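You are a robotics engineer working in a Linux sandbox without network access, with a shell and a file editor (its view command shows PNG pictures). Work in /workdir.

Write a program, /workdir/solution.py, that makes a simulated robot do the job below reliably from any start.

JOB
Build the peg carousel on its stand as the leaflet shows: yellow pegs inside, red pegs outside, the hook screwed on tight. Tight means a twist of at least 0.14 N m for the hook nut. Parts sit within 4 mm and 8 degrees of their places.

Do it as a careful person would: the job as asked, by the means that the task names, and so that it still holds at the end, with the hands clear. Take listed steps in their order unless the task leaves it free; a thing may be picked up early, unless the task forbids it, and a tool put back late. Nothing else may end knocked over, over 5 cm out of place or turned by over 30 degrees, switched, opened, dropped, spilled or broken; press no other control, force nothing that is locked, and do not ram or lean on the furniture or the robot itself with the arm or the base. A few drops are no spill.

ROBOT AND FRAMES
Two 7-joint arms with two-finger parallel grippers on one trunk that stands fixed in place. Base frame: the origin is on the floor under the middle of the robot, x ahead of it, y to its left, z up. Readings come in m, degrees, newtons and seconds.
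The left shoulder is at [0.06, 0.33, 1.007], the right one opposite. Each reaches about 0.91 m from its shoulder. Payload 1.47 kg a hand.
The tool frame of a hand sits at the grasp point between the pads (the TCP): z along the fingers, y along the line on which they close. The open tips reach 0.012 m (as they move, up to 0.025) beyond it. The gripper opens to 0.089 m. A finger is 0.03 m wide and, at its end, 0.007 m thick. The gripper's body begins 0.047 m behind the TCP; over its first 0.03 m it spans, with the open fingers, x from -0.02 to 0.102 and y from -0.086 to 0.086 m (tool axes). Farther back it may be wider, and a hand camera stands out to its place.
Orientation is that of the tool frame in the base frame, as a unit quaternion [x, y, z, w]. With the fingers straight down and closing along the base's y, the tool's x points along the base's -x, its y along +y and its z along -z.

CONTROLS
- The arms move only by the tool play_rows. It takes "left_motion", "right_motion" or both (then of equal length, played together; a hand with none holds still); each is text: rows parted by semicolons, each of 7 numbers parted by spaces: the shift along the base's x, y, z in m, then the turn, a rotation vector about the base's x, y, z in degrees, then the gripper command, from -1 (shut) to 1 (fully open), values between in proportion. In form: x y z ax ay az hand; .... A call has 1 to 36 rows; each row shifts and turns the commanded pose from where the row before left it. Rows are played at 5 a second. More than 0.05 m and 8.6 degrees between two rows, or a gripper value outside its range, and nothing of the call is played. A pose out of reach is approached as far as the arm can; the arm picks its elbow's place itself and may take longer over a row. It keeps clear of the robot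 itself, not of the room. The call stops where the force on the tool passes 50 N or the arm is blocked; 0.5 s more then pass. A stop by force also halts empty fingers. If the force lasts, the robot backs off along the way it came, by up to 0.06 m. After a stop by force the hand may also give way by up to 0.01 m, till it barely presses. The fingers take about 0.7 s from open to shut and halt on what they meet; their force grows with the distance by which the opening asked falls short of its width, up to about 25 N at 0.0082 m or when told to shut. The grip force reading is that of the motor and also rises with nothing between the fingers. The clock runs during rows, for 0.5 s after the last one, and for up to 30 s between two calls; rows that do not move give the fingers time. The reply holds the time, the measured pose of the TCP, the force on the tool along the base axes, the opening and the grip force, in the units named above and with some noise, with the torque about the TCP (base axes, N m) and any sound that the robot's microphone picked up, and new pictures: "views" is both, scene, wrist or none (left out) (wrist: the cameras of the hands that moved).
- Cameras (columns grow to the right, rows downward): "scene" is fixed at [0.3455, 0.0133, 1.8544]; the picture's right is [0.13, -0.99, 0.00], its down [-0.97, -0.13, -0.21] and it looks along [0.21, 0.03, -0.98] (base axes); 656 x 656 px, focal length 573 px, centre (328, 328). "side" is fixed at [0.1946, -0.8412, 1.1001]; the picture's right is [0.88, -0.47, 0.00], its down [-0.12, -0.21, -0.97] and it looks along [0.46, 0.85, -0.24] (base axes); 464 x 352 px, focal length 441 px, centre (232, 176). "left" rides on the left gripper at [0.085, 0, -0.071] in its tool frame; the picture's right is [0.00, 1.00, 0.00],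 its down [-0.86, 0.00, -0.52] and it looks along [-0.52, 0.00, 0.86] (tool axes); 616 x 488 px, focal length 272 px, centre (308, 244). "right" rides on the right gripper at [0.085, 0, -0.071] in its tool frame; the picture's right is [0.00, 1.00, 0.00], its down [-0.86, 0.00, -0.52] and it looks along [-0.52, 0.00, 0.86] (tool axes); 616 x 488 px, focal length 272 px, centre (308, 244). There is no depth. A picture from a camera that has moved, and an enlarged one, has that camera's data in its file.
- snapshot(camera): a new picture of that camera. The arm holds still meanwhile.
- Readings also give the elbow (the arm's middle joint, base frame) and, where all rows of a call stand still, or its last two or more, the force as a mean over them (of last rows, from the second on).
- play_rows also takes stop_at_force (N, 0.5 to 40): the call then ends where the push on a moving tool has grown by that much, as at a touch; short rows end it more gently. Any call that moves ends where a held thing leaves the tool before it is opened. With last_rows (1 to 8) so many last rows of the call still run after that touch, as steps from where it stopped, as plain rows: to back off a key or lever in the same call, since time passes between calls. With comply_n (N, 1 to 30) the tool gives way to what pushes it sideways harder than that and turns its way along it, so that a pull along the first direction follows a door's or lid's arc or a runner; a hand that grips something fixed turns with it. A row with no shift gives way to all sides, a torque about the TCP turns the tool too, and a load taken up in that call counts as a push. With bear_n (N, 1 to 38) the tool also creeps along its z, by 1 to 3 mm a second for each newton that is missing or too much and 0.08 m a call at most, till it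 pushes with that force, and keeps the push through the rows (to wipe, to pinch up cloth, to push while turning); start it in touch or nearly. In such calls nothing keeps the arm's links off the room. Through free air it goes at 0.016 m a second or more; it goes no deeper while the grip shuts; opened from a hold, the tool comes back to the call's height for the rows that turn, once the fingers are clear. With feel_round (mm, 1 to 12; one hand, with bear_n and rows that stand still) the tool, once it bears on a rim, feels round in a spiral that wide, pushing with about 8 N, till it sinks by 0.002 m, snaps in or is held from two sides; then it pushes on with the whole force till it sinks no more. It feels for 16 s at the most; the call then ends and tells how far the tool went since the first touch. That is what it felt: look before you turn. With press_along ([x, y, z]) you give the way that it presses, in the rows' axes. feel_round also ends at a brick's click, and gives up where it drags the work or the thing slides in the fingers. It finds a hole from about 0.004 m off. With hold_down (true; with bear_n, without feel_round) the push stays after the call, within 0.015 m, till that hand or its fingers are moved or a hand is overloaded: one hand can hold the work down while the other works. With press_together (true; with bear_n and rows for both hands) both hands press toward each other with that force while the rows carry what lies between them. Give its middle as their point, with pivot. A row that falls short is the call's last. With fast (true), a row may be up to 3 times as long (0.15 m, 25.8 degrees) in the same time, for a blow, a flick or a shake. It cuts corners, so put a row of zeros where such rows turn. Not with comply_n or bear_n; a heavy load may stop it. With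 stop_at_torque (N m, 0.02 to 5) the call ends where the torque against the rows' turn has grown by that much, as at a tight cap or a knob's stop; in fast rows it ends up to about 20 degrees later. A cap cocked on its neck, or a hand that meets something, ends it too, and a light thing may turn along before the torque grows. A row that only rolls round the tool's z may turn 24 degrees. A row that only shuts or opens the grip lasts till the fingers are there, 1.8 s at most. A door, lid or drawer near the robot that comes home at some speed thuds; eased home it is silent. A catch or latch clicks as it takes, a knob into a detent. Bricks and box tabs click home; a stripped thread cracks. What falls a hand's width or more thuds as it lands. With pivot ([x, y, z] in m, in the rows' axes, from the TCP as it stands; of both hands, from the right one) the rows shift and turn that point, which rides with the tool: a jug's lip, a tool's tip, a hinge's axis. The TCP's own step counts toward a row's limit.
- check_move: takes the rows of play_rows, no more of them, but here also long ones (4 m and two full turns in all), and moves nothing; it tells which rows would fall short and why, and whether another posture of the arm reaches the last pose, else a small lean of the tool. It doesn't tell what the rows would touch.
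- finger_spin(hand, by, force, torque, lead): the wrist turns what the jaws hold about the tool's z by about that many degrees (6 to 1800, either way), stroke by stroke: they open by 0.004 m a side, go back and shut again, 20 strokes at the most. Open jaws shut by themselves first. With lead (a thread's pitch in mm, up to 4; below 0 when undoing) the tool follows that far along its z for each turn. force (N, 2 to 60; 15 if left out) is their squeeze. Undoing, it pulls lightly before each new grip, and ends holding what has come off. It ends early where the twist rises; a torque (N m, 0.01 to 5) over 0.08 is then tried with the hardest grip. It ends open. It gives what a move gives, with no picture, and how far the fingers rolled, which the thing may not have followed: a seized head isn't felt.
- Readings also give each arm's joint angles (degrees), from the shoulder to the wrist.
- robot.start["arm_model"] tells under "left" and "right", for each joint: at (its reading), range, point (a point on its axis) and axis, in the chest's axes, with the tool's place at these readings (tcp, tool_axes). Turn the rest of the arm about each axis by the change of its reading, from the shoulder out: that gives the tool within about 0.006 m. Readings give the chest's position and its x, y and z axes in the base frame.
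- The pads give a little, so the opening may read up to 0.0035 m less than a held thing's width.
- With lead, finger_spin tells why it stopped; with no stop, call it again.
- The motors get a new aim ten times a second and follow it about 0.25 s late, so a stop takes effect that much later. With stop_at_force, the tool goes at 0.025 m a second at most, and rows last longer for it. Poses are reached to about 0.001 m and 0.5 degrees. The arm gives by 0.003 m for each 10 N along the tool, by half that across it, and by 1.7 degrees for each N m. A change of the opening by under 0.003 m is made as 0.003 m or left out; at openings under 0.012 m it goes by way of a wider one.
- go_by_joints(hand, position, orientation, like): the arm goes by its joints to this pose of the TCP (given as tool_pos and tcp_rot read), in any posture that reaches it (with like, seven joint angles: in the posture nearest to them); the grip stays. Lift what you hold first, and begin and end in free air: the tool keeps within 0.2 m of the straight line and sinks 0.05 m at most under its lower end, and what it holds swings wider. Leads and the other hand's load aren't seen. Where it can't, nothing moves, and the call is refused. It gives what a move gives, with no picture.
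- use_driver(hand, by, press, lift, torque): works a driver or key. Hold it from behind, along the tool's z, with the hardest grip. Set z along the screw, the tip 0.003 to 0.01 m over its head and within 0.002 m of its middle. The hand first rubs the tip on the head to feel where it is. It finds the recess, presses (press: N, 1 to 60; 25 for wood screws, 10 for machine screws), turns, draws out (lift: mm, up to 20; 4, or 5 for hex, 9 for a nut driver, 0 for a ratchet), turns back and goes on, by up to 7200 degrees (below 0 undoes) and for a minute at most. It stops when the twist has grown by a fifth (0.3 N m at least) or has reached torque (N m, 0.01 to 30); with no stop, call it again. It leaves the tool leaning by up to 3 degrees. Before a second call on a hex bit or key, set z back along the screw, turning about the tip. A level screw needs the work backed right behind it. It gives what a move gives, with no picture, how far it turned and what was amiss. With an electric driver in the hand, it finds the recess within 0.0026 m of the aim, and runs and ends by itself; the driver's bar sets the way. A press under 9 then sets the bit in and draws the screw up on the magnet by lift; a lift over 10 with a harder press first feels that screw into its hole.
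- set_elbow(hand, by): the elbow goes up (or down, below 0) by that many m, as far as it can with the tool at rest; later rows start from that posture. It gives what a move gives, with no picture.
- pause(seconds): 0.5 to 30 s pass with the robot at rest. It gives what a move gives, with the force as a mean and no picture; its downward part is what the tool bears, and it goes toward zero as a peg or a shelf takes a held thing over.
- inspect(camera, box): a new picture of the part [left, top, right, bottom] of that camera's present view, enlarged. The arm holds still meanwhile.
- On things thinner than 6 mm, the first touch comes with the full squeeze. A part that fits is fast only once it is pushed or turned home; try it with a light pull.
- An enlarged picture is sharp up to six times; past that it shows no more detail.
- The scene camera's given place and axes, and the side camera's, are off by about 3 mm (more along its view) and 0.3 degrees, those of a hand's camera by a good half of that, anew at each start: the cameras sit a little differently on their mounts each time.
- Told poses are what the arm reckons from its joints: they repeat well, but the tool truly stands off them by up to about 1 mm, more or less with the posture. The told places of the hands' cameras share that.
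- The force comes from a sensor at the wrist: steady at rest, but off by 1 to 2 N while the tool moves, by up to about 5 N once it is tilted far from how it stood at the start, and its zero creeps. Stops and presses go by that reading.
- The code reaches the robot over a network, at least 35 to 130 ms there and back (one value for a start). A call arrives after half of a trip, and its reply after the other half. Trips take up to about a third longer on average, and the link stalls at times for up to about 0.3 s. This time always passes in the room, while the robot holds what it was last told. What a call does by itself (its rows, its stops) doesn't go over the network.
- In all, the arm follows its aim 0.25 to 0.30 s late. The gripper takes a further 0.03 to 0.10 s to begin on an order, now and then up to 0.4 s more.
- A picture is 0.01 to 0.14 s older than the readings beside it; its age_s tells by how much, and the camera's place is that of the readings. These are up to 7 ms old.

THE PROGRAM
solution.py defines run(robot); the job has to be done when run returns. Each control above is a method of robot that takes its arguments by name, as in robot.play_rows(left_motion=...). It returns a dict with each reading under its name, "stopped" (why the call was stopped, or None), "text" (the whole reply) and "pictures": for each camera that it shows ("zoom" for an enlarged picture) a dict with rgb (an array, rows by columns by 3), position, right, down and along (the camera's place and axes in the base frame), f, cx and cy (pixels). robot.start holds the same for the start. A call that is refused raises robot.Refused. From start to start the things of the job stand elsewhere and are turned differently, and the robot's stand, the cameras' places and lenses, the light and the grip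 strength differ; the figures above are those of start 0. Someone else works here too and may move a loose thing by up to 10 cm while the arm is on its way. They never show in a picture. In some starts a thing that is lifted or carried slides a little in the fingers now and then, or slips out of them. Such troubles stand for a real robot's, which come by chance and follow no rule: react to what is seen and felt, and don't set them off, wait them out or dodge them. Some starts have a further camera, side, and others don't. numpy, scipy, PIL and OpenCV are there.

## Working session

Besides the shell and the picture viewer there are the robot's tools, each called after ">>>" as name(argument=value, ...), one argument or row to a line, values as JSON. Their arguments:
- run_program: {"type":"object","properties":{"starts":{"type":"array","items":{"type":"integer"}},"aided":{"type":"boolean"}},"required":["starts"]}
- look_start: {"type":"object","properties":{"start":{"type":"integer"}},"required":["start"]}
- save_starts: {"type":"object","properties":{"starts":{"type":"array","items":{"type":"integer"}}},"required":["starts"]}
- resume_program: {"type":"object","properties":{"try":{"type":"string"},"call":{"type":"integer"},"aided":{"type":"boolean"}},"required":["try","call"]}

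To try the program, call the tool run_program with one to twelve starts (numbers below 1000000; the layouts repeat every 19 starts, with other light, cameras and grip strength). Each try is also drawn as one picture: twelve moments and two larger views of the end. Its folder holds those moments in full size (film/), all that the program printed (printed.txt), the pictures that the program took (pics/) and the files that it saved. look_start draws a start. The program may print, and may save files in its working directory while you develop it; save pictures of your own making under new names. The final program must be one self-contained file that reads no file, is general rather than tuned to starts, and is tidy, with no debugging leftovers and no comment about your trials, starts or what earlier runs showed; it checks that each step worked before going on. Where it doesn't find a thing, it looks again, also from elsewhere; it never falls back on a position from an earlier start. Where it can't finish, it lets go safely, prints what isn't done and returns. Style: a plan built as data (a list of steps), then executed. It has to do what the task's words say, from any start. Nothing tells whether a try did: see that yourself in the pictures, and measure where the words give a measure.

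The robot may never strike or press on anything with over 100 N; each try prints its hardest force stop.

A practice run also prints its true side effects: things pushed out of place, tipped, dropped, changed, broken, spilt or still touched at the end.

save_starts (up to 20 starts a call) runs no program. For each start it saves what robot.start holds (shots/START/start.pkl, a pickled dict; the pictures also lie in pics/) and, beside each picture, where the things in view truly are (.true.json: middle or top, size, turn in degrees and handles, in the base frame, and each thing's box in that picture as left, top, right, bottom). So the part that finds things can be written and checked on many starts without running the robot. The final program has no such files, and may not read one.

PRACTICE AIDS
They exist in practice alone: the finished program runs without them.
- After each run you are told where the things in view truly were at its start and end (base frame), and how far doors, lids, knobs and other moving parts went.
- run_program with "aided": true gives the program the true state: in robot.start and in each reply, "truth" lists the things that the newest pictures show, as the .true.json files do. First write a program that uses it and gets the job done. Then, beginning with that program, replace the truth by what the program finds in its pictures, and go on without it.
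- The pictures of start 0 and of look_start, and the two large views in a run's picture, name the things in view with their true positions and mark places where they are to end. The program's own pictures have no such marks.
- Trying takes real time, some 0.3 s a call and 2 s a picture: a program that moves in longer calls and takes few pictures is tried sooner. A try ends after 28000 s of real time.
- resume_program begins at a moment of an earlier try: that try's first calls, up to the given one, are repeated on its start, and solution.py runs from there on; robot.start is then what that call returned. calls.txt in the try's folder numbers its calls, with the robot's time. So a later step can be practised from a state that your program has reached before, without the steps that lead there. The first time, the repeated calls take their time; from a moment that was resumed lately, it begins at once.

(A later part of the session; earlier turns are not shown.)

```bash
cd /workdir && ls && wc -l src/* && cat src/00_base.py src/10_shapes.py src/12_bodies.py
```

```text
dev
pics
runs
shots
solution.py
src
start0
  125 src/00_base.py
  149 src/10_shapes.py
   49 src/12_bodies.py
  307 src/20_vision.py
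   76 src/30_kinematics.py
   55 src/40_clutter.py
  216 src/50_robot.py
   39 src/60_bench.py
   99 src/62_kinds.py
  160 src/64_survey.py
  206 src/66_planner.py
  170 src/70_site.py
  216 src/80_job.py
 1867 total
"""Builds the peg carousel: six arms into the hub, the hook nut onto its stud, then the pegs.

Every part is found by fitting its shape to the pictures, picked with a grip that also suits its
place (passed from hand to hand where it lies the wrong way round), measured again in the fingers,
set in by touch and looked at afterwards. Lengths are in metres, the parts' drawings in millimetres.
"""
import itertools
from dataclasses import dataclass, field
from functools import cached_property, lru_cache

import cv2
import numpy as np
from scipy import ndimage
from scipy.spatial import ConvexHull, cKDTree
from scipy.spatial.transform import Rotation

MM = 0.001
UP = np.array([0.0, 0.0, 1.0])
HANDS = ("left", "right")
OTHER = {"left": "right", "right": "left"}


class Setback(Exception):
    """A step did not work; it can be tried again after a new look."""


# ---------------------------------------------------------------- poses (4 x 4 matrices)

def unit(v):
    return np.asarray(v, float) / np.linalg.norm(v)


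def dot(a, b):
    return np.einsum("...i,...i", a, b)


def units(v):
    return v / np.maximum(np.linalg.norm(v, axis=-1, keepdims=True), 1e-9)


def pose(rotation=None, position=(0, 0, 0)):
    T = np.eye(4)
    T[:3, 3] = position
    if rotation is not None:
        T[:3, :3] = rotation
    return T


def inverse(T):
    return pose(T[:3, :3].T, -T[:3, :3].T @ T[:3, 3])


def carry(T, points):
    return np.asarray(points, float) @ T[:3, :3].T + T[:3, 3]


def within(T, points):
    """The points as the frame T has them."""
    return (np.asarray(points, float) - T[:3, 3]) @ T[:3, :3]


def spin(vector):
    """The rotation matrix of a rotation vector in radians."""
    return cv2.Rodrigues(np.asarray(vector, float))[0]


def turn(yaw=0.0, pitch=0.0, roll=0.0):
    """Turns about z, then the new y, then the new x, in degrees."""
    a, b, c = np.radians([yaw, pitch, roll])
    return spin([0, 0, a]) @ spin([0, b, 0]) @ spin([c, 0, 0])


def turn_between(A, B):
    """The rotation vector, in base axes, that takes orientation A to B."""
    return Rotation.from_matrix(B[:3, :3] @ A[:3, :3].T).as_rotvec()


def degrees_between(A, B):
    return np.degrees(np.linalg.norm(turn_between(A, B)))


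def shifted(T, by):
    return pose(T[:3, :3], T[:3, 3] + by)


def raised(T, by):
    return shifted(T, UP * by)


def nudged(T, twist):
    """T shifted and turned about its own origin, both in base axes."""
    return pose(spin(twist[3:]) @ T[:3, :3], T[:3, 3] + twist[:3])


def twist_between(A, B):
    return np.r_[B[:3, 3] - A[:3, 3], turn_between(A, B)]


def blend(A, B, share):
    return nudged(A, share * twist_between(A, B))


def cross_matrix(v):
    return np.array([[0, -v[2], v[1]], [v[2], 0, -v[0]], [-v[1], v[0], 0]])


def twist_map(frame, point):
    """Takes a twist of a frame, in its own axes, to the twist in base axes of a point riding on it."""
    R = frame[:3, :3]
    return np.block([[R, -cross_matrix(point - frame[:3, 3]) @ R], [np.zeros((3, 3)), R]])


def stiffness(shift, degrees):
    """The inverse covariance of a pose that is known to within these amounts."""
    spread = np.r_[np.broadcast_to(shift, 3), np.radians(np.broadcast_to(degrees, 3))]
    return np.diag(spread ** -2.0)


def heading(v):
    return np.degrees(np.arctan2(v[1], v[0]))


def lean(v):
    """Degrees between a unit vector and straight up."""
    return np.degrees(np.arccos(np.clip(v[2], -1, 1)))


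# ---------------------------------------------------------------- shapes

class Shape:
    """A union of convex pieces, each given by the points (in mm) that span it."""

    def __init__(self, pieces, spacing=2.0):
        self.hulls = [ConvexHull(np.asarray(points, float) * MM) for points in pieces]
        self.spacing = spacing * MM
        planes = [np.unique(hull.equations.round(7), axis=0) for hull in self.hulls]
        self.rows = [slice(*ends) for ends in itertools.pairwise(np.cumsum([0] + [len(p) for p in planes]))]
        self.planes = np.vstack(planes).astype(np.float32)
        self.corners = np.vstack([hull.points[hull.vertices] for hull in self.hulls])
        self.middle = (self.corners.min(0) + self.corners.max(0)) / 2
        self.radius = np.linalg.norm(self.corners - self.middle, axis=1).max()

    def distance(self, points):
        """How far each point is outside at the least; negative inside."""
        heights = self.planes[:, :3] @ points.T.astype(np.float32) + self.planes[:, 3:]
        return np.min([heights[rows].max(0) for rows in self.rows], axis=0)

    def first_hit(self, eye, points):
        """Where the ray from the eye through each point (at 1) enters the shape; inf if it misses."""
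        rays = points - eye
        hit = np.full(len(points), np.inf)
        middle = self.middle - eye
        near = np.flatnonzero((rays @ middle) ** 2 > (middle @ middle - self.radius ** 2) * dot(rays, rays))
        if len(near):
            slope = self.planes[:, :3] @ rays[near].T.astype(np.float32)
            slope[slope == 0] = 1e-12
            at = -(self.planes[:, :3] @ eye.astype(np.float32) + self.planes[:, 3])[:, None] / slope
            enter, leave = np.where(slope < 0, at, 0), np.where(slope > 0, at, np.inf)
            enter, leave = np.array([(enter[rows].max(0), leave[rows].min(0)) for rows in self.rows]).transpose(1, 0, 2)
            hit[near] = np.where(enter < leave, enter, np.inf).min(0)
        return hit

    @cached_property
    def edges(self):
        """Samples along the outer edges: point, direction and the normals of both faces."""
        samples = []
        for hull in self.hulls:
            for face, neighbours in enumerate(hull.neighbors):
                for corner, other in enumerate(neighbours):
                    one, two = hull.equations[face, :3], hull.equations[other, :3]
                    if other < face or one @ two > 0.9999:
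                        continue
                    a, b = hull.points[np.delete(hull.simplices[face], corner)]
                    count = int(np.linalg.norm(b - a) / self.spacing + 0.63)
                    samples += [(a + (b - a) * (k + 0.5) / count, unit(b - a), one, two) for k in range(count)]
        point, along, one, two = np.array(samples).transpose(1, 0, 2)
        free = np.ones(len(point), bool)
        for face, other in ((one, two), (two, one)):
            inward = face * (face * other).sum(1, keepdims=True) - other
            inward /= np.linalg.norm(inward, axis=1, keepdims=True)
            free &= self.distance(point + 0.05 * MM * face + 0.1 * MM * inward) > 0
        return point[free], along[free], one[free], two[free]

    @cached_property
    def cloud(self):
        """Points that cover the surface, about one and a half spacings apart."""
        points = []
        for hull in self.hulls:
            for a, b, c in hull.points[hull.simplices]:
                n = int(max(map(np.linalg.norm, (b - a, c - a, c - b))) / self.spacing) + 1
                i, j = np.triu_indices(n + 1)
                points.append(a + np.outer(i, b - a) / n + np.outer(j - i, c - a) / n)
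        points = np.vstack(points)
        points = points[self.distance(points) > -0.05 * MM]
        outermost = np.argsort(-np.linalg.norm(points - self.middle, axis=1))
        return thinned(points[outermost], 1.5 * self.spacing)


def thinned(points, cell):
    return points[np.unique(np.floor(points / cell + 0.5), axis=0, return_index=True)[1]]


def box(xs, ys, zs):
    return np.array(list(itertools.product(xs, ys, zs)), float)


def circle(radius, sides, start=0.0, end=360.0):
    angles = np.radians(np.linspace(start, end, sides + 1))
    return radius * np.c_[np.cos(angles), np.sin(angles)]


def ball(radius, step):
    return radius * np.array([turn(a, b)[:, 0] for a in range(0, 360, step) for b in range(-90, 91, step)])


def prism(outline, zs):
    return np.array([(x, y, z) for x, y in outline for z in zs], float)


def lathe(profile, sides=32):
    return np.vstack([prism(circle(radius, sides)[:-1], [z]) for radius, z in profile])


def arm_shape(bar=6.0, high=12.0, back=7.0, inner=54.0, outer=100.0, hole=(7.9, 5.8), frame=(11.5, 9.5),
              tenon=(6.0, 4.5, 20.0), lead=(1.5, 1.5, 3.0)):
    """Origin where the tenon meets the bar; x along the bar, z up."""
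    pieces = [box((-back, inner - hole[0]), (-bar, bar), (0, high)),
              box((inner + hole[0], outer - hole[0]), (-bar, bar), (0, high)),
              np.vstack([box((-tenon[0], tenon[0]), (-tenon[1], tenon[1]), (lead[2] - tenon[2], 1)),
                         box((lead[0] - tenon[0], tenon[0] - lead[0]), (lead[1] - tenon[1], tenon[1] - lead[1]), [-tenon[2]])])]
    corner = np.array(frame) - 2 + circle(2, 2, 0, 90)
    rim = np.vstack([corner * sign for sign in itertools.product((1, -1), repeat=2)])
    for middle, axis, sign in itertools.product((inner, outer), (0, 1), (1, -1)):
        wall = rim.copy()
        wall[:, axis] = sign * np.maximum(rim[:, axis], hole[axis])
        pieces.append(prism(wall + (middle, 0), (0, high)))
    return Shape(pieces)


def peg_shape(head=(10.0, 8.0, 11.0), radius=2.0, half=4.5, top=7.35, waist=(5.0, 30.0), toe=(5.0, 44.0),
              tip=(3.4, 50.0)):
    """Origin under the head's middle; x along the head's long side, z up."""
    core = box((radius - head[0], head[0] - radius), (radius - head[1], head[1] - radius), (radius, head[2] - radius))
    sections = [box((-w, w), (-half, half), [-z]) for w, z in ((top, -1), waist, toe, tip)]
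    return Shape([(core[:, None] + ball(radius, 30)).reshape(-1, 3), np.vstack(sections[:2]), np.vstack(sections[1:])], 1.5)


def hook_shape(disc=(27.0, 12.0), boss=(11.0, 22.0), wire=3.5, stem=34.5, ring=(0.0, 56.5, 19.0), span=(-60.0, 190.5), bevel=1.2):
    """Origin under the disc's middle; z along the stem, x toward the ring's closed side."""
    arc = circle(ring[2], 12, *span) + ring[:2]
    path = np.vstack([(0, boss[1] - 1), (0, stem), arc])
    steps = np.diff(path, axis=0)
    steps /= np.linalg.norm(steps, axis=1, keepdims=True)
    ways = np.vstack([steps[:1], steps[1:] + steps[:-1], steps[-1:]])
    hoops = [[(x - u * way[1], v, z + u * way[0]) for u, v in circle(wire, 12)[:-1]]
             for (x, z), way in zip(path, map(unit, ways))]
    return Shape([lathe([(disc[0] - bevel, 0), (disc[0], bevel), (disc[0], disc[1] - bevel), (disc[0] - bevel, disc[1])]),
                  lathe([(boss[0], disc[1] - 1), (boss[0], boss[1] - 1), (boss[0] - 1, boss[1])], 16),
                  *[a + b for a, b in zip(hoops, hoops[1:])]], 2.0)


def hub_shape(radius=34.0, at=22.0, slot=(6.4, 4.9), boss=(8.0, 12.0), stud=(4.0, 23.0), deep=69.0):
    """Origin in the middle of the top face; x toward a slot. Its edges are the rims of that face."""
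    shape = Shape([lathe([(radius, -35), (radius, 0)], 48), lathe([(boss[0], -1), boss], 16),
                   lathe([(stud[0], 0), stud], 12), lathe([(26, -deep), (26, -30)], 16),
                   lathe([(44, -deep), (44, 9 - deep)], 24)])
    samples = [(radius * turn(a)[:, 0], turn(a)[:, 1], UP, turn(a)[:, 0]) for a in range(0, 360, 3)]
    for place, side, share in itertools.product(range(0, 360, 60), range(4), np.linspace(-0.75, 0.75, 6)):
        out, along = turn(place + 90 * side).T[:2]
        point = at * turn(place)[:, 0] + slot[side % 2] * out + share * slot[1 - side % 2] * along
        samples.append((point, along, UP, -out))
    point, *directions = np.array(samples).transpose(1, 0, 2)
    shape.edges = (point * MM, *directions)
    return shape


def finger_tip(opening):
    """How far the fingertips reach beyond the TCP at this opening, both in mm."""
    return np.sqrt(57.7 ** 2 - (opening / 2 - 8) ** 2) - 32.7


@lru_cache(None)
def gripper_shape(opening, whole=True):
    """The gripper in its tool frame at an opening in whole mm; if not whole, only what its camera sees."""
    out = min(50, 86 - opening / 2)
    linkage = [(x, y, z) for x in (-8, 8) for y, z in ((4, -45), (17, -45), (30, -60), (out, -72), (out, -105), (4, -105))]
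    finger = [box((-15, 15), (0, 7), (-38, 0)), box((-8, 8), (1, 13), (-45, -12)), box((-14, 14), (0, 17), (-51, -37)),
              np.array(linkage, float)]
    pieces = [(piece + (0, opening / 2, finger_tip(opening))) * (1, side, 1) for piece in finger for side in (1, -1)]
    pieces.append(np.vstack([box((-20, 29), (-50, 50), [-45]), box((-37, 37), (-50, 50), [-150])]))
    if whole:
        pieces += [box((-57, -30), (-18, 18), (-124, -79)), box((72, 112), (-22, 22), (-104, -60)),
                   np.vstack([box((75, 95), (-12, 12), [-85]), box([30], (-12, 12), (-135, -105))]),
                   lathe([(44, -150), (56, -290)], 8)]
    return Shape(pieces, 4.0)


def pads_shape():
    """The ends of the wide open fingers, as the hand's camera sees them."""
    shape = Shape([box((-14, 16), (44.45 * side, 51 * side), (-26, 10)) for side in (1, -1)], 1.0)
    shape.edges = tuple(column[shape.edges[0][:, 2] > -0.01] for column in shape.edges)
    return shape


def racks_shape(rails=(10.5, 291.5, 29.5, 128.0, 6.1, 25.5), blocks=(-28.0, -268.0, 58.2, 95.3, 13.0, 19.5)):
    """The two rails for the arms and the three blocks for the pegs, from the middle of the mat's top."""
    return Shape([box((x + k * apart - half, x + k * apart + half), (y - long, y + long), (0, high))
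                  for (x, y, apart, long, half, high), ks in ((rails, (-1, 1)), (blocks, (-1, 0, 1))) for k in ks], 2.5)


def hub_face(points):
    """Which points, in the hub's frame, lie over its top face."""
    angle = (np.arctan2(points[:, 1], points[:, 0]) + np.pi / 6) % (np.pi / 3) - np.pi / 6
    radius = np.hypot(points[:, 0], points[:, 1]) / MM
    return (radius < 34) & ((abs(radius * np.cos(angle) - 22) > 6.4) | (abs(radius * np.sin(angle)) > 4.9))


ARM, PEG, HOOK, HUB, RACKS, PADS = arm_shape(), peg_shape(), hook_shape(), hub_shape(), racks_shape(), pads_shape()
MAT_HALF, MAT_THICK, HUB_HEIGHT = np.array([0.165, 0.440]), 0.009, 0.069
MAT = Shape([box((-165, 165), (-440, 440), (-9, 0))], 3.0)
MAT.cloud = MAT.edges[0]
LEAFLET = Shape([[(x, y, z) for x, z in ((175, -9), (323, 248), (327, -9)) for y in (-212, 212)]], 7.0)
TABLE = box((-207, 375), (-510, 510), [-9]) * MM
```

```bash
cd /workdir && cat src/30_kinematics.py src/40_clutter.py src/50_robot.py
```

```text
# ---------------------------------------------------------------- the robot's arms

def about(axis, angle, vector):
    """Vectors turned about axes that are square to them; all three may be arrays."""
    return vector * np.cos(angle)[..., None] + np.cross(axis, vector) * np.sin(angle)[..., None]


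class Chain:
    """One arm's kinematics, with its joint axes as they lie when all readings are zero."""

    SWIVELS = np.radians([5, 20, -10, 35, -25, 50])

    def __init__(self, model, chest):
        self.points, self.axes = np.array(model["point"]), units(np.array(model["axis"]))
        links = self.links(-np.array(model["at"]))
        self.tool = chest @ links[-1] @ pose(np.array(model["tool_axes"]).T, model["tcp"])
        self.points = np.array([carry(chest @ T, p) for T, p in zip(links, self.points)])
        self.axes = np.array([(chest @ T)[:3, :3] @ a for T, a in zip(links, self.axes)])
        self.sense = np.sign(self.axes.sum(1))
        self.shoulder, self.elbow, self.wrist = self.points[[0, 3, 4]]
        self.range = np.array(model["range"])
        at = self.points / MM
        limbs = ((1, at[0], at[2], 85), (2, at[2], at[3], 80), (3, at[3], at[4], 100), (5, at[4], at[6] - 97 * UP, 70))
        self.limbs = [(link, Shape([np.vstack([a + ball(radius, 45), b + ball(radius, 45)])], 12)) for link, a, b, radius in limbs]

    def links(self, joints):
        """How each link is moved away from where it lies with all readings zero."""
        T, moves = np.eye(4), []
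        for point, axis, angle in zip(self.points, self.axes, np.radians(joints)):
            R = spin(axis * angle)
            T = T @ pose(R, point - R @ point)
            moves.append(T)
        return moves

    def forward(self, joints):
        return self.links(joints)[-1] @ self.tool

    def bodies(self, joints):
        links = self.links(joints)
        return [(shape, links[link]) for link, shape in self.limbs]

    def solve(self, tools, margin=12.0):
        """Elbow-up joint angles for tool poses (n, 4, 4), and how awkward each is (inf: out of reach)."""
        upper, fore, hand = self.elbow - self.shoulder, self.wrist - self.elbow, self.tool[:3, 3] - self.wrist
        a, b = np.linalg.norm(upper), np.linalg.norm(fore)
        slant_a, slant_b = np.arctan2(upper[0], upper[2]), np.arctan2(fore[0], fore[2])
        z, tcp = tools[:, None, :3, 2], tools[:, None, :3, 3]
        swivel = -np.sign(self.shoulder[1]) * self.SWIVELS * np.ones((len(tools), 1))
        y5 = units(np.cross(tcp - hand[2] * z - self.shoulder, z)) * np.ones((len(self.SWIVELS), 1))
        for _ in range(12):
            before = y5
            line = tcp - hand[0] * np.cross(y5, z) - hand[2] * z - self.shoulder
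            fold = np.arccos(np.clip((dot(line, line) - a * a - b * b) / (2 * a * b), -1, 1))
            line = units(line)
            y3 = about(line, swivel, units(np.cross(UP, line)))
            z3 = about(y3, -slant_a - np.arctan2(b * np.sin(fold), a + b * np.cos(fold)), line)
            q4 = fold + slant_a - slant_b
            z4 = about(y3, q4, z3)
            y5 = units(y5 + 2 * units(np.cross(z4, z)))
        flip = np.where(np.cross(y3, z3)[..., 2] > 0, -1, 1)
        q1 = np.arctan2(flip * z3[..., 1], flip * z3[..., 0])
        q2 = flip * np.arccos(np.clip(z3[..., 2], -1, 1))
        y2 = np.stack([-np.sin(q1), np.cos(q1), 0 * q1], -1)
        q3, q5, q6, q7 = (np.arctan2(dot(np.cross(u, v), axis), dot(u, v)) for u, v, axis in (
            (y2, y3, z3), (y3, y5, z4), (z4, z, y5), (y5, -tools[:, None, :3, 1], z)))
        joints = np.degrees(np.stack([q1, q2, q3, q4, q5, q6, q7], -1)) * self.sense
        q4, q5, q6, q7 = np.moveaxis(abs(joints[..., 3:]), -1, 0)
        awkward = (abs(self.SWIVELS - self.SWIVELS[0]) + ramp(q4, 60, 35) + ramp(q4, 140, 160) + ramp(q5, 70, 130)
                   + 2 * ramp(q6, 40, 12) + ramp(q6, 120, 160) + 1.5 * ramp(q7, 135, 170))
        within = ((joints > self.range[:, 0] + margin) & (joints < self.range[:, 1] - margin)).all(-1)
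        within &= (q4 > 34 + margin / 2) & (q4 < 164 - margin / 2) & (joints[..., 5] > 8 + margin / 2)
        awkward[~within | (dot(before, y5) < 0.9998)] = np.inf
        rows, best = np.arange(len(tools)), awkward.argmin(1)
        return joints[rows, best], awkward[rows, best]


# ---------------------------------------------------------------- keeping clear

class Clutter:
    """Bodies to keep clear of, as (shape, pose), and the ground as a function of points."""

    def __init__(self, bodies, ground):
        self.bodies, self.ground = list(bodies), ground
        points = np.vstack([carry(T, shape.cloud) for shape, T in bodies] or [np.zeros((0, 3))])
        self.points = points[np.argsort(points[:, 2])].astype(np.float32)
        self.heights = self.points[:, 2].copy()

    def plus(self, *bodies):
        return Clutter(self.bodies + list(bodies), self.ground)

    def headroom(self, shape, T):
        """How far the shape at pose T is above the ground."""
        corners = carry(T, shape.corners)
        return (corners[:, 2] - self.ground(corners)).min()

    def spacing(self, shape, T, most):
        """The least distance between the shape at pose T and the bodies, told up to the given amount."""
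        corners = carry(T, shape.corners)
        low, high = corners.min(0) - max(most, 0), corners.max(0) + max(most, 0)
        near = self.points[slice(*np.searchsorted(self.heights, np.float32([low[2], high[2]])))]
        near = near[(near[:, 0] > low[0]) & (near[:, 0] < high[0]) & (near[:, 1] > low[1]) & (near[:, 1] < high[1])]
        return min(most, shape.distance(within(T, near)).min()) if len(near) else most

    def gap(self, shape, T, most=0.02):
        return self.spacing(shape, T, min(most, self.headroom(shape, T)))


def sweep(A, B, turns=0, step=0.02, degrees=4.0):
    """Tool poses on the straight way from A to B, rolling by so many extra turns about the tool's z."""
    across = np.cross(A[:3, 2], B[:3, 2])
    swing = units(across) * np.arctan2(np.linalg.norm(across), A[:3, 2] @ B[:3, 2])
    rest = (spin(swing) @ A[:3, :3]).T @ B[:3, :3]
    roll = heading(rest[:, 0]) + 360 * turns
    shift = B[:3, 3] - A[:3, 3]
    count = 1 + int(max(np.linalg.norm(shift) / step, np.hypot(roll, np.degrees(np.linalg.norm(swing))) / degrees))
    return [pose(spin(swing * s) @ A[:3, :3] @ turn(roll * s), A[:3, 3] + shift * s) for s in np.arange(1, count + 1) / count]


def eased(path):
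    """Rows along a finely sampled path: two samples a row, but slower at both ends."""
    last = len(path) - 1
    count = int(np.ceil(last / 2)) + 2
    speeds = np.minimum(1, np.minimum(np.arange(count) + 0.7, np.arange(count)[::-1] + 0.35) / 2)
    places = np.cumsum(speeds) / speeds.sum() * last
    while np.diff(places, prepend=0).max() > 2.1:
        speeds = np.insert(speeds, len(speeds) // 2, speeds.max())
        places = np.cumsum(speeds) / speeds.sum() * last
    index = np.minimum(places.astype(int), last - 1)
    return [blend(path[k], path[k + 1], at - k) for k, at in zip(index, places)]


# ---------------------------------------------------------------- the robot

FULL_OPENING = 0.089
HAND_CAMERA = pose(np.column_stack([(0, 1, 0), unit([-0.8563, 0, -0.5165]), unit([-0.5165, 0, 0.8563])]), (0.085, 0, -0.071))


def facing(yaw, pitch=0.0):
    """A tool orientation: its camera on the side of this heading, its fingers tipped that way by the pitch."""
    return turn(yaw, -pitch, 180)


class Camera:
    def __init__(self, rig, name, doubt, spread):
        self.rig, self.name, self.mount = rig, name, Mount(np.eye(4), doubt, spread)
        self.first = rig.robot.start["pictures"][name]

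    def whole(self):
        """The camera's present field of view, without a new picture."""
        view = View(dict(self.first, rgb=np.zeros((8, 8, 3))), self.mount, self.rig.blockers(self.name))
        view.size = 2 * view.centre
        if self.name in HANDS:
            view.told = self.rig.hands[self.name].tool @ HAND_CAMERA
        return view

    def take(self, middle, zoom):
        size = np.array([self.first["cx"], self.first["cy"]]) * 2
        extent = size / np.clip(zoom, 1, 6)
        corner = np.clip(middle - extent / 2, 0, size - extent)
        reply = self.rig.call("inspect", camera=self.name, box=[int(round(v)) for v in (*corner, *(corner + extent))])
        return View(reply["pictures"]["zoom"], self.mount, self.rig.blockers(self.name))

    def look(self, points, margin=0.012, tiles=1):
        """New enlarged pictures that together cover the points: up to so many tiles each way."""
        view = self.whole()
        pixels, depth = view.project(points)
        inside = view.shows(points)
        if not inside.any():
            return []
        pad = margin * view.f / depth[inside].min()
        low, high = np.maximum(pixels[inside].min(0) - pad, 0), np.minimum(pixels[inside].max(0) + pad, view.size)
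        zoom = tiles / ((high - low) / view.size).max()
        extent = view.size / min(zoom, 6)
        counts = np.ceil((high - low) / extent - 1e-6).astype(int)
        middles = [low + (high - low) * (np.array(cell) + 0.5) / counts for cell in np.ndindex(*counts)]
        return [self.take(middle, zoom) for middle in middles if (abs(pixels[inside] - middle) < extent / 2).all(1).any()]


class Hand:
    """One arm with its gripper and camera; load is the part that it holds, at pose grip in the tool frame."""

    def __init__(self, rig, name):
        start = rig.robot.start
        self.rig, self.name = rig, name
        self.chain = Chain(start["arm_model"][name], pose(np.array(start["chest axes"]).T, start["chest position"]))
        self.camera = Camera(rig, name, 0.7 * MM, stiffness(2 * MM, 0.2))
        self.asked = FULL_OPENING
        self.load, self.grip = None, None

    @property
    def other(self):
        return self.rig.hands[OTHER[self.name]]

    def reading(self, name):
        return np.array(self.rig.readings[f"{self.name}_{name}"])

    @property
    def tool(self):
        return pose(Rotation.from_quat(self.reading("tcp_rot")).as_matrix(), self.reading("tool_pos"))

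    @property
    def shape(self):
        return gripper_shape(int(round(self.reading("opening") / MM)))

    @property
    def bodies(self):
        return [(self.shape, self.tool), *self.chain.bodies(self.reading("joint angles"))]

    def room(self, clutter, T, most=0.02):
        """The headroom and the spacing that the gripper and its load would have at tool pose T."""
        bodies = [(self.shape, T)] + ([(self.load.kind.shape, T @ self.grip)] if self.load else [])
        return np.min([(min(most, clutter.headroom(*body)), clutter.spacing(*body, most)) for body in bodies], axis=0)

    def play(self, poses, opening=None, **options):
        """One row to each pose; returns why the arm stopped early, if it did."""
        self.asked = self.asked if opening is None else np.clip(opening, 0, FULL_OPENING)
        steps = [twist_between(A, B) for A, B in zip([self.tool, *poses], poses)] or [np.zeros(6)]
        rows = [" ".join(f"{v:.5f}" for v in (*s[:3], *np.degrees(s[3:]), 2 * self.asked / FULL_OPENING - 1)) for s in steps]
        for first in range(0, len(rows), 36):
            stopped = self.rig.call("play_rows", **{f"{self.name}_motion": ";".join(rows[first:first + 36])}, **options)["stopped"]
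            if self.load:
                self.load.pose = self.tool @ self.grip
                if not self.holds:
                    lost, self.load = self.load, None
                    raise Setback(f"the {lost.kind.name} slipped out of the fingers")
            if stopped:
                return stopped
        return None

    def move(self, *goals, step=0.02, **options):
        """Goes along straight lines through the goals."""
        path = [self.tool]
        for goal in goals:
            path += sweep(path[-1], goal, step=step)
        return self.play(eased(path), **options)

    @property
    def holds(self):
        """Whether the fingers, told to shut, stand on something."""
        return self.asked == 0 and self.reading("opening") > 2.5 * MM

    def seize(self, part, grip):
        """Shuts the fingers on a part, which they centre and square up."""
        self.play([], 0.0)
        found, width = self.reading("opening") / MM, grip.width
        if not max(width - 4.5, 2.5) < found < width + 2:
            self.play([], (max(width, found) + 8) * MM)
            raise Setback(f"the {part.kind.name} measured {found:.0f} mm in the fingers instead of {width}")
        off = twist_between(np.eye(4), inverse(self.tool) @ part.pose @ inverse(grip.pose))
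        self.load, self.grip = part, nudged(np.eye(4), off * (1, 0, 1, 0, 1, 0)) @ grip.pose

    def release(self, opening):
        self.load = None
        self.play([], opening * MM)

    def can_follow(self, path):
        joints, awkward = self.chain.solve(np.array(path), margin=3)
        rolls = np.r_[self.reading("joint angles")[6], joints[:, 6]]
        return np.isfinite(awkward[2:]).all() and abs(np.diff(rolls)).max() < 90

    def route(self, goal, clutter, margin=0.015):
        """The lowest way to the goal, up, across and down, that the arm can follow with room to spare."""
        start = self.tool
        ends = [(T[:3, 3], self.room(clutter, T, margin)) for T in (start, goal)]

        def clear(T):
            wanted = [np.minimum(room, 0.7 * room) - MM + 0.1 * np.linalg.norm(T[:3, 3] - end) for end, room in ends]
            return (self.room(clutter, T, margin) >= np.minimum(margin, np.minimum(*wanted))).all()

        def aloft(T, height, back):
            inward = units((self.chain.shoulder - T[:3, 3]) * (1, 1, 0))
            return shifted(T, UP * max(0, height - T[2, 3]) + back * inward)

        lowest = min(start[2, 3], goal[2, 3])
        for back, rise in itertools.product((0, 0.04, 0.1, -0.06), np.arange(0, 0.25, 0.03)):
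            up, down = aloft(start, lowest + rise, back), aloft(goal, lowest + rise, back)
            for turns in (0, 1, -1):
                legs = ((start, up, 0), (up, down, turns), (down, goal, 0))
                path = [start] + [T for A, B, n in legs if A is up or not np.allclose(A, B) for T in sweep(A, B, n)]
                if self.can_follow(path):
                    if all(map(clear, path[1:])):
                        return path
                    break
        return None

    def travel(self, goal, clutter, opening=None):
        path = self.route(goal, clutter)
        if path is None:
            raise Setback(f"the {self.name} arm has no free way")
        stopped = self.play(eased(path) + [goal], opening)
        if stopped:
            raise Setback(f"the {self.name} arm was stopped on its way: {stopped}")

    def swing(self, goal):
        """Goes by the joints into the posture that suits the goal best; tells whether it could."""
        joints = self.chain.solve(goal[None], margin=3)[0][0]
        try:
            self.rig.call("go_by_joints", hand=self.name, position=goal[:3, 3].tolist(), like=joints.tolist(),
                          orientation=Rotation.from_matrix(goal[:3, :3]).as_quat().tolist())
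        except self.rig.robot.Refused:
            return False
        return True

    @property
    def rest(self):
        return pose(facing(0), self.chain.shoulder * (1, 1.55, 1) + (0.27, 0, 0))

    def vantage(self, target, way, distance, clutter):
        """A tool pose from which the camera sees the target, as nearly as may be from the given way."""
        tools = []
        for yaw, pitch in itertools.product(range(0, 360, 15), range(-30, 51, 10)):
            camera = pose(facing(yaw, pitch)) @ HAND_CAMERA
            sight = camera[:3, :3] @ unit([0, -0.1, 1])
            tools.append((pose(facing(yaw, pitch), target - distance * sight - camera[:3, 3]), -sight @ way))
        tools, match = map(np.array, zip(*tools))
        joints, awkward = self.chain.solve(tools)
        cost = 4 * np.arccos(match.clip(-1, 1)) + awkward + abs(joints[:, 6] - self.reading("joint angles")[6]) / 400
        for k in np.argsort(cost)[:np.isfinite(cost).sum()]:
            if self.room(clutter, tools[k]).min() >= 0.015:
                return tools[k]
        return None


class Rig:
    """The robot with its latest readings."""

    def __init__(self, robot):
        self.robot, self.readings = robot, dict(robot.start)
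        self.hands = {name: Hand(self, name) for name in HANDS}
        self.scene = Camera(self, "scene", 1.5 * MM, stiffness((3 * MM, 3 * MM, 6 * MM), 0.3))

    def call(self, control, **arguments):
        reply = getattr(self.robot, control)(**arguments)
        self.readings.update(reply)
        return reply

    def blockers(self, camera):
        """The robot's bodies that may hide things from the named camera."""
        bodies = []
        for name, hand in self.hands.items():
            if name == camera:
                bodies.append((gripper_shape(int(round(hand.reading("opening") / MM)), False), hand.tool))
            else:
                bodies += hand.bodies
        return bodies
```

```bash
cd /workdir && cat src/60_bench.py src/62_kinds.py src/66_planner.py
```

```text
# ---------------------------------------------------------------- the work place

def way(azimuth, elevation):
    return turn(azimuth, -elevation)[:, 0]


def side_of(name):
    return 1 if name == "left" else -1


class Bench:
    """What stands fixed: the hub on its stand, and the mat with the racks on it and the leaflet behind it."""

    def __init__(self, hub, mat):
        self.hub, self.mat = hub, mat
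        self.bodies = [(HUB, hub), (RACKS, mat), (MAT, mat), (LEAFLET, mat)]

    def grid(self, xs, ys, zs=(0,)):
        """Points given in mm from the middle of the mat's top."""
        return carry(self.mat, box(xs, ys, zs) * MM)

    def ground(self, points):
        on_mat = (abs(within(self.mat, points)[:, :2]) < MAT_HALF + MM).all(1)
        return self.mat[2, 3] - MAT_THICK * ~on_mat

    def by_leaflet(self, points):
        """Which points are at the leaflet or behind it."""
        x, y, z = np.moveaxis(within(self.mat, points), -1, 0)
        return (x > 0.172 + 0.45 * z) & (abs(y) < 0.215)

    def over_table(self, points):
        x, y, _ = np.moveaxis(within(self.mat, points), -1, 0)
        return (x > TABLE[0, 0]) & (x < TABLE[-1, 0]) & (abs(y) < TABLE[-1, 1])

    def clutter(self, bodies=(), lift=0.0):
        """The bench with further bodies on it; with a lift, also the layer in which loose parts may stand."""
        return Clutter(self.bodies + list(bodies), lambda points: self.ground(points) + lift)


# ---------------------------------------------------------------- the parts and how to grip them

@dataclass(eq=False)
class Grip:
    """A part's pose in the tool frame; grips of one family differ only in the pads' offset from the bite."""
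    pose: np.ndarray
    width: int
    cost: float
    family: tuple
    offset: tuple


@lru_cache(None)
def grips_on(shape, bites):
    """All grips on bites given as (centre, closing axis, width, cost), with the cost of a small contact added."""
    pad = box(np.arange(-14.25, 15, 1.5), [0], np.arange(-0.75, -38, -1.5)) * MM
    grips = []
    for (centre, axis, width, cost), flip, pitch in itertools.product(bites, (1, -1), range(0, 360, 15)):
        y = flip * np.array(axis, float)
        z = spin(y * np.radians(pitch)) @ (-UP if abs(y[2]) < 0.5 else np.array([1.0, 0, 0]))
        R, tip = np.column_stack([np.cross(y, z), y, z]), finger_tip(width)
        for side, reach in itertools.product((0, -7, 7, -12, 12), (1.5, 4.5, 9, 18)):
            tool = pose(R, (centre - R @ (side, 0, tip - reach)) * MM)
            faces = [carry(tool, pad + np.array([0, sign * (width / 2 - 0.7), tip]) * MM) for sign in (1, -1)]
            patch = pad[np.maximum(*map(shape.distance, faces)) < 0][:, ::2] / MM
            if len(patch) > 9 and gripper_shape(width + 2).distance(within(tool, shape.cloud)).min() > 0.3 * MM:
                narrow, long = np.sqrt(np.linalg.eigvalsh(np.cov(patch.T)).clip(0))
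                poor = 2 * ramp(narrow, 3, 1) + 1.5 * ramp(long, 5, 2) + ramp(len(patch), 70, 12) + abs(side) / 60
                grips.append(Grip(inverse(tool), width, cost + poor, (centre, axis, flip, pitch), (side, reach)))
    return grips


@dataclass(eq=False)
class Kind:
    """Entry is how far a part goes into its seat, slack how far above it the fingers may let go."""
    name: str
    shape: Shape
    colour: str
    count: int = 1
    bites: tuple = ()
    entry: float = 0.0
    slack: float = 0.0
    twins: tuple = (np.eye(4),)

    @property
    def grips(self):
        return grips_on(self.shape, self.bites)


@dataclass(eq=False)
class Part:
    kind: Kind
    pose: np.ndarray
    score: float = 1.0

    @property
    def body(self):
        return self.kind.shape, self.pose

    @property
    def middle(self):
        return carry(self.pose, self.kind.shape.middle)

    @property
    def corners(self):
        return carry(self.pose, self.kind.shape.corners)


@dataclass(eq=False)
class Seat:
    """The place of a part on its host, which is the seat of another part."""
    kind: Kind
    host: object
    offset: np.ndarray
    part: Part = None

    @property
    def pose(self):
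        return (self.host.part.pose if self.host.part else self.host.pose) @ self.offset


X, Y, Z = (1, 0, 0), (0, 1, 0), (0, 0, 1)
ARM_BITES = (((12, 0, 6), Y, 12, 0.0), ((25, 0, 6), Y, 12, 0.1), ((54, 0, 6), Y, 19, 0.4), ((100, 0, 6), Y, 19, 0.8),
             ((25, 0, 6), Z, 12, 0.3), ((54, 0, 6), Z, 12, 0.3), ((77, 0, 6), Z, 12, 0.3), ((100, 0, 6), Z, 12, 0.6),
             ((0, 0, -9), X, 12, 1.0), ((0, 2, -12), X, 12, 1.0), ((0, -2, -12), X, 12, 1.0))
PEG_BITES = (((0, 0, 5.5), Y, 16, 0.0), ((0, 0, 5.5), X, 20, 0.2), ((0, 0, -20), Y, 9, 0.3), ((0, 0, -36), Y, 9, 0.3),
             ((0, 0, -42), X, 10, 0.3), ((0, 0, -19.5), Z, 61, 0.5))
HOOK_BITES = (((0, 0, 56.5), Y, 7, 0.0),
              *(((0, 0, 6), tuple(turn(a)[:, 0]), 54, 0.6) for a in range(0, 180, 30)),
              *((tuple(turn(a) @ (21, 0, 6)), Z, 12, 0.0) for a in range(0, 360, 45)))
HALF_TURNS = (np.eye(4), pose(turn(180)))
HUBS = Kind("hub", HUB, "light")
ARMS = Kind("arm", ARM, "blue", 6, ARM_BITES, 0.020, 0.003)
HOOKS = Kind("hook", HOOK, "white", 1, HOOK_BITES, 0.011, 0.003, tuple(pose(turn(a)) for a in range(0, 360, 45)))
YELLOW_PEGS = Kind("yellow peg", PEG, "yellow", 6, PEG_BITES, 0.050, 0.004, HALF_TURNS)
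RED_PEGS = Kind("red peg", PEG, "red", 6, PEG_BITES, 0.050, 0.004, HALF_TURNS)
KINDS = (ARMS, YELLOW_PEGS, RED_PEGS, HOOKS)


# ---------------------------------------------------------------- planning a part's way

HOVER = 0.075


@dataclass(eq=False)
class Hold:
    """A hand on a part at a station: the fingers come or go along back, opened to so many mm."""
    station: object
    grip: Grip
    opening: int
    back: np.ndarray
    cost: float

    @property
    def hand(self):
        return self.station.hand


class Station:
    """The ways in which one hand can hold a part where it lies or is to go; target is that part or seat."""

    def __init__(self, hand, target, at, clutter, extra=0.0):
        self.hand, self.target, self.pose, self.clutter = hand, target, at, clutter
        self.grips, self.holds = target.kind.grips, {}
        self.tools = at @ np.linalg.inv([grip.pose for grip in self.grips])
        leans = np.degrees(np.arccos(-self.tools[:, 2, 2].clip(-1, 1)))
        self.rough = np.where(leans < 70, extra + (leans / 40) ** 2 + [grip.cost for grip in self.grips], np.inf)
        if isinstance(target, Seat):
            self.rough += [seating_cost(target.kind, grip) for grip in self.grips]
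        possible = np.isfinite(self.rough)
        self.rough[possible] += hand.chain.solve(self.tools[possible])[1]

    @cached_property
    def with_part(self):
        return self.clutter.plus((self.target.kind.shape, self.pose))

    def hold(self, index):
        """The hold with this grip, or None if the fingers have no room."""
        if index not in self.holds:
            self.holds[index] = self.find_hold(self.grips[index], self.tools[index], self.rough[index])
        return self.holds[index]

    def find_hold(self, grip, tool, cost):
        shut = gripper_shape(grip.width)
        headroom = self.clutter.headroom(shut, tool)
        if headroom < 1.2 * MM or self.clutter.spacing(shut, tool, 2 * MM) < 1.2 * MM:
            return None
        widest = self.with_part.spacing(gripper_shape(grip.width + 14), tool, 7 * MM)
        opening = grip.width + int(np.clip(7.5 + widest / MM, 4, 14))
        shape = gripper_shape(opening)
        upward = unit(UP - tool[:3, 1] * tool[2, 1])
        ways = [(min(self.with_part.spacing(shape, shifted(tool, back * d), 7 * MM) for d in (0, 0.012, 0.027, 0.05, HOVER)), back)
                for back in (upward, -tool[:3, 2])[:1 + (upward @ tool[:3, 2] > -0.99)]]
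        room, back = max(ways, key=lambda option: option[0] + option[1][2] * MM)
        room = min(room, *(self.clutter.spacing(shut, raised(tool, d), 7 * MM) for d in (0.015, 0.04, HOVER)))
        hovers = np.array([shifted(tool, back * 0.05), raised(tool, 0.05)])
        if room < 1.0 * MM or not np.isfinite(self.hand.chain.solve(hovers, margin=0)[1]).all():
            return None
        cost += 4 * ramp(room, 6 * MM, 0) ** 2 + 0.5 * ramp(headroom, 3 * MM, 1 * MM)
        return Hold(self, grip, opening, back, cost)

    def ranked(self):
        return np.argsort(self.rough)[:np.isfinite(self.rough).sum()]


def seating_cost(kind, grip):
    """What speaks against pushing a part into its seat with this grip."""
    (x, _, z), axis, flip, pitch = grip.family
    if kind is HOOKS:
        return 0 if z > 50 and pitch == 0 and grip.offset == (0, 18) else np.inf
    if kind is ARMS:
        return x / 30 + (flip < 0) if axis == Y else np.inf
    return 0 if z > 0 else np.inf


def best_holds(stations, count):
    """The best holds at these stations, one of each family at the most."""
    options = sorted(((s.rough[k], n, k) for n, s in enumerate(stations) for k in s.ranked()))
    best = {}
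    for rough, number, index in options:
        station = stations[number]
        family = number, station.grips[index].family
        if family in best and best[family].cost <= rough:
            continue
        if len(best) >= count and sorted(hold.cost for hold in best.values())[count - 1] <= rough:
            break
        hold = station.hold(index)
        if hold and (family not in best or hold.cost < best[family].cost):
            best[family] = hold
    return sorted(best.values(), key=lambda hold: hold.cost)[:count]


@dataclass(eq=False)
class Pass:
    """A part goes, at this pose, to the taker's grip."""
    pose: np.ndarray
    taker: Hand
    grip: Grip
    cost: float


@dataclass(eq=False)
class Transfer:
    pick: Hold
    place: Hold
    passes: tuple = ()

    @property
    def cost(self):
        return self.pick.cost + self.place.cost + sum(step.cost for step in self.passes)


def direct_transfer(picks, places):
    """The best way with one grip from any of the picks to any of the places."""
    pairs = [(pick, place) for pick in picks for place in places if pick.hand is place.hand]
    rough = np.array([pick.rough + place.rough for pick, place in pairs])
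    best = None
    for flat in np.argsort(rough, axis=None)[:np.isfinite(rough).sum()]:
        pair, index = divmod(flat, rough.shape[1])
        if best and best.cost <= rough[pair, index]:
            break
        first = pairs[pair][0].hold(index)
        last = first and pairs[pair][1].hold(index)
        if last and (not best or first.cost + last.cost < best.cost):
            best = Transfer(first, last)
    return best


PASS_PLAY = 12


@lru_cache(None)
def passing_room(shape, given, taken):
    """The least room between two grippers, and between them and the part, while it changes hands."""
    if given.pose[2, :3] @ taken.pose[2, :3] > 0.3:
        return 0.0
    room = 0.01
    for still, moving in ((given, taken), (taken, given)):
        other = carry(moving.pose @ inverse(still.pose), gripper_shape(still.width).cloud)
        other = other[np.linalg.norm(other, axis=1) < 0.25]
        opened = gripper_shape(moving.width + PASS_PLAY)
        for back in (0, 0.02, 0.045, HOVER):
            room = min(room, opened.distance(other + UP * back).min(),
                       2 * opened.distance(carry(moving.pose, shape.cloud) + UP * back).min())
            if room < 4 * MM:
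                return room
    return room


def meeting(kind, giver, given, taker, taken, clutter, spots):
    """The best pass between two hands with these grips, if there is one."""
    room = passing_room(kind.shape, given, taken)
    if room < 4 * MM:
        return None
    a, b = given.pose[2, :3], taken.pose[2, :3]
    across = unit(a - b) * side_of(taker.name)
    down = unit(a + b + 1e-3 * (given.pose[0, :3] - across * (across @ given.pose[0, :3])))
    frame = np.column_stack([np.cross(down, across), across, -down])
    turns = [turn(yaw, 0, roll) @ turn(0, pitch) @ frame.T for yaw, roll, pitch in
             itertools.product((0, -25, 25), (0, -20, 20), (0, -20, -45, 20))]
    poses = np.array([pose(R, spot - R @ kind.shape.middle) for R in turns for spot in spots])
    cost, postures = 0, []
    for hand, grip in ((giver, given), (taker, taken)):
        tools = poses @ inverse(grip.pose)
        joints, awkward = hand.chain.solve(tools)
        cost = cost + awkward + hand.chain.solve(tools @ pose(None, -UP * HOVER), margin=8)[1] + ramp(tools[:, 2, 2], -0.5, 0.3)
        postures.append((hand, grip, tools, joints))
    cost = cost / 2 + 4 * (poses[:, 2, 3] - poses[:, 2, 3].min())
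    for k in np.argsort(cost)[:min(12, np.isfinite(cost).sum())]:
        shapes = [(gripper_shape(grip.width + PASS_PLAY), tools[k]) for _, grip, tools, _ in postures]
        left, right = (hand.chain.bodies(joints[k])[2:] for hand, _, _, joints in postures)
        if (all(clutter.gap(*body) >= 0.015 for body in shapes + [(kind.shape, poses[k])])
                and all(Clutter(left, clutter.ground).spacing(*limb, 0.02) >= 0.02 for limb in right)):
            return Pass(poses[k], taker, taken, 3 + cost[k] + 2 * ramp(room, 10 * MM, 4 * MM))
    return None


def passed_transfer(picks, places, clutter, spots):
    """The best way from any of the picks to any of the places by one pass between the hands, or else by two."""
    kind = picks[0].target.kind
    firsts, lasts = ([hold for name in HANDS for hold in best_holds([s for s in stations if s.hand.name == name], 24)]
                     for stations in (picks, places))
    pairs, best = sorted(itertools.product(firsts, lasts), key=lambda pair: pair[0].cost + pair[1].cost), None
    meet = lru_cache(None)(lambda *holds: meeting(kind, *holds, clutter, spots))
    for first, last in pairs:
        if best and best.cost <= first.cost + last.cost + 3.5:
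            break
        step = first.hand is not last.hand and meet(first.hand, first.grip, last.hand, last.grip)
        if step and (not best or first.cost + last.cost + step.cost < best.cost):
            best = Transfer(first, last, (step,))
    between = {grip.family: grip for grip in sorted(kind.grips, key=lambda grip: -grip.cost) if grip.family[3] % 45 == 0}
    between = sorted(between.values(), key=lambda grip: grip.cost)
    for first, last in [pair for pair in pairs if pair[0].hand is pair[1].hand][:20]:
        hand, other = first.hand, first.hand.other
        for grip in between:
            if best and best.cost <= first.cost + last.cost + grip.cost + 8:
                break
            there = passing_room(kind.shape, grip, last.grip) >= 4 * MM and meet(hand, first.grip, other, grip)
            back = there and meet(other, grip, hand, last.grip)
            if back and (not best or first.cost + last.cost + there.cost + back.cost < best.cost):
                best = Transfer(first, last, (there, back))
                break
    return best
```

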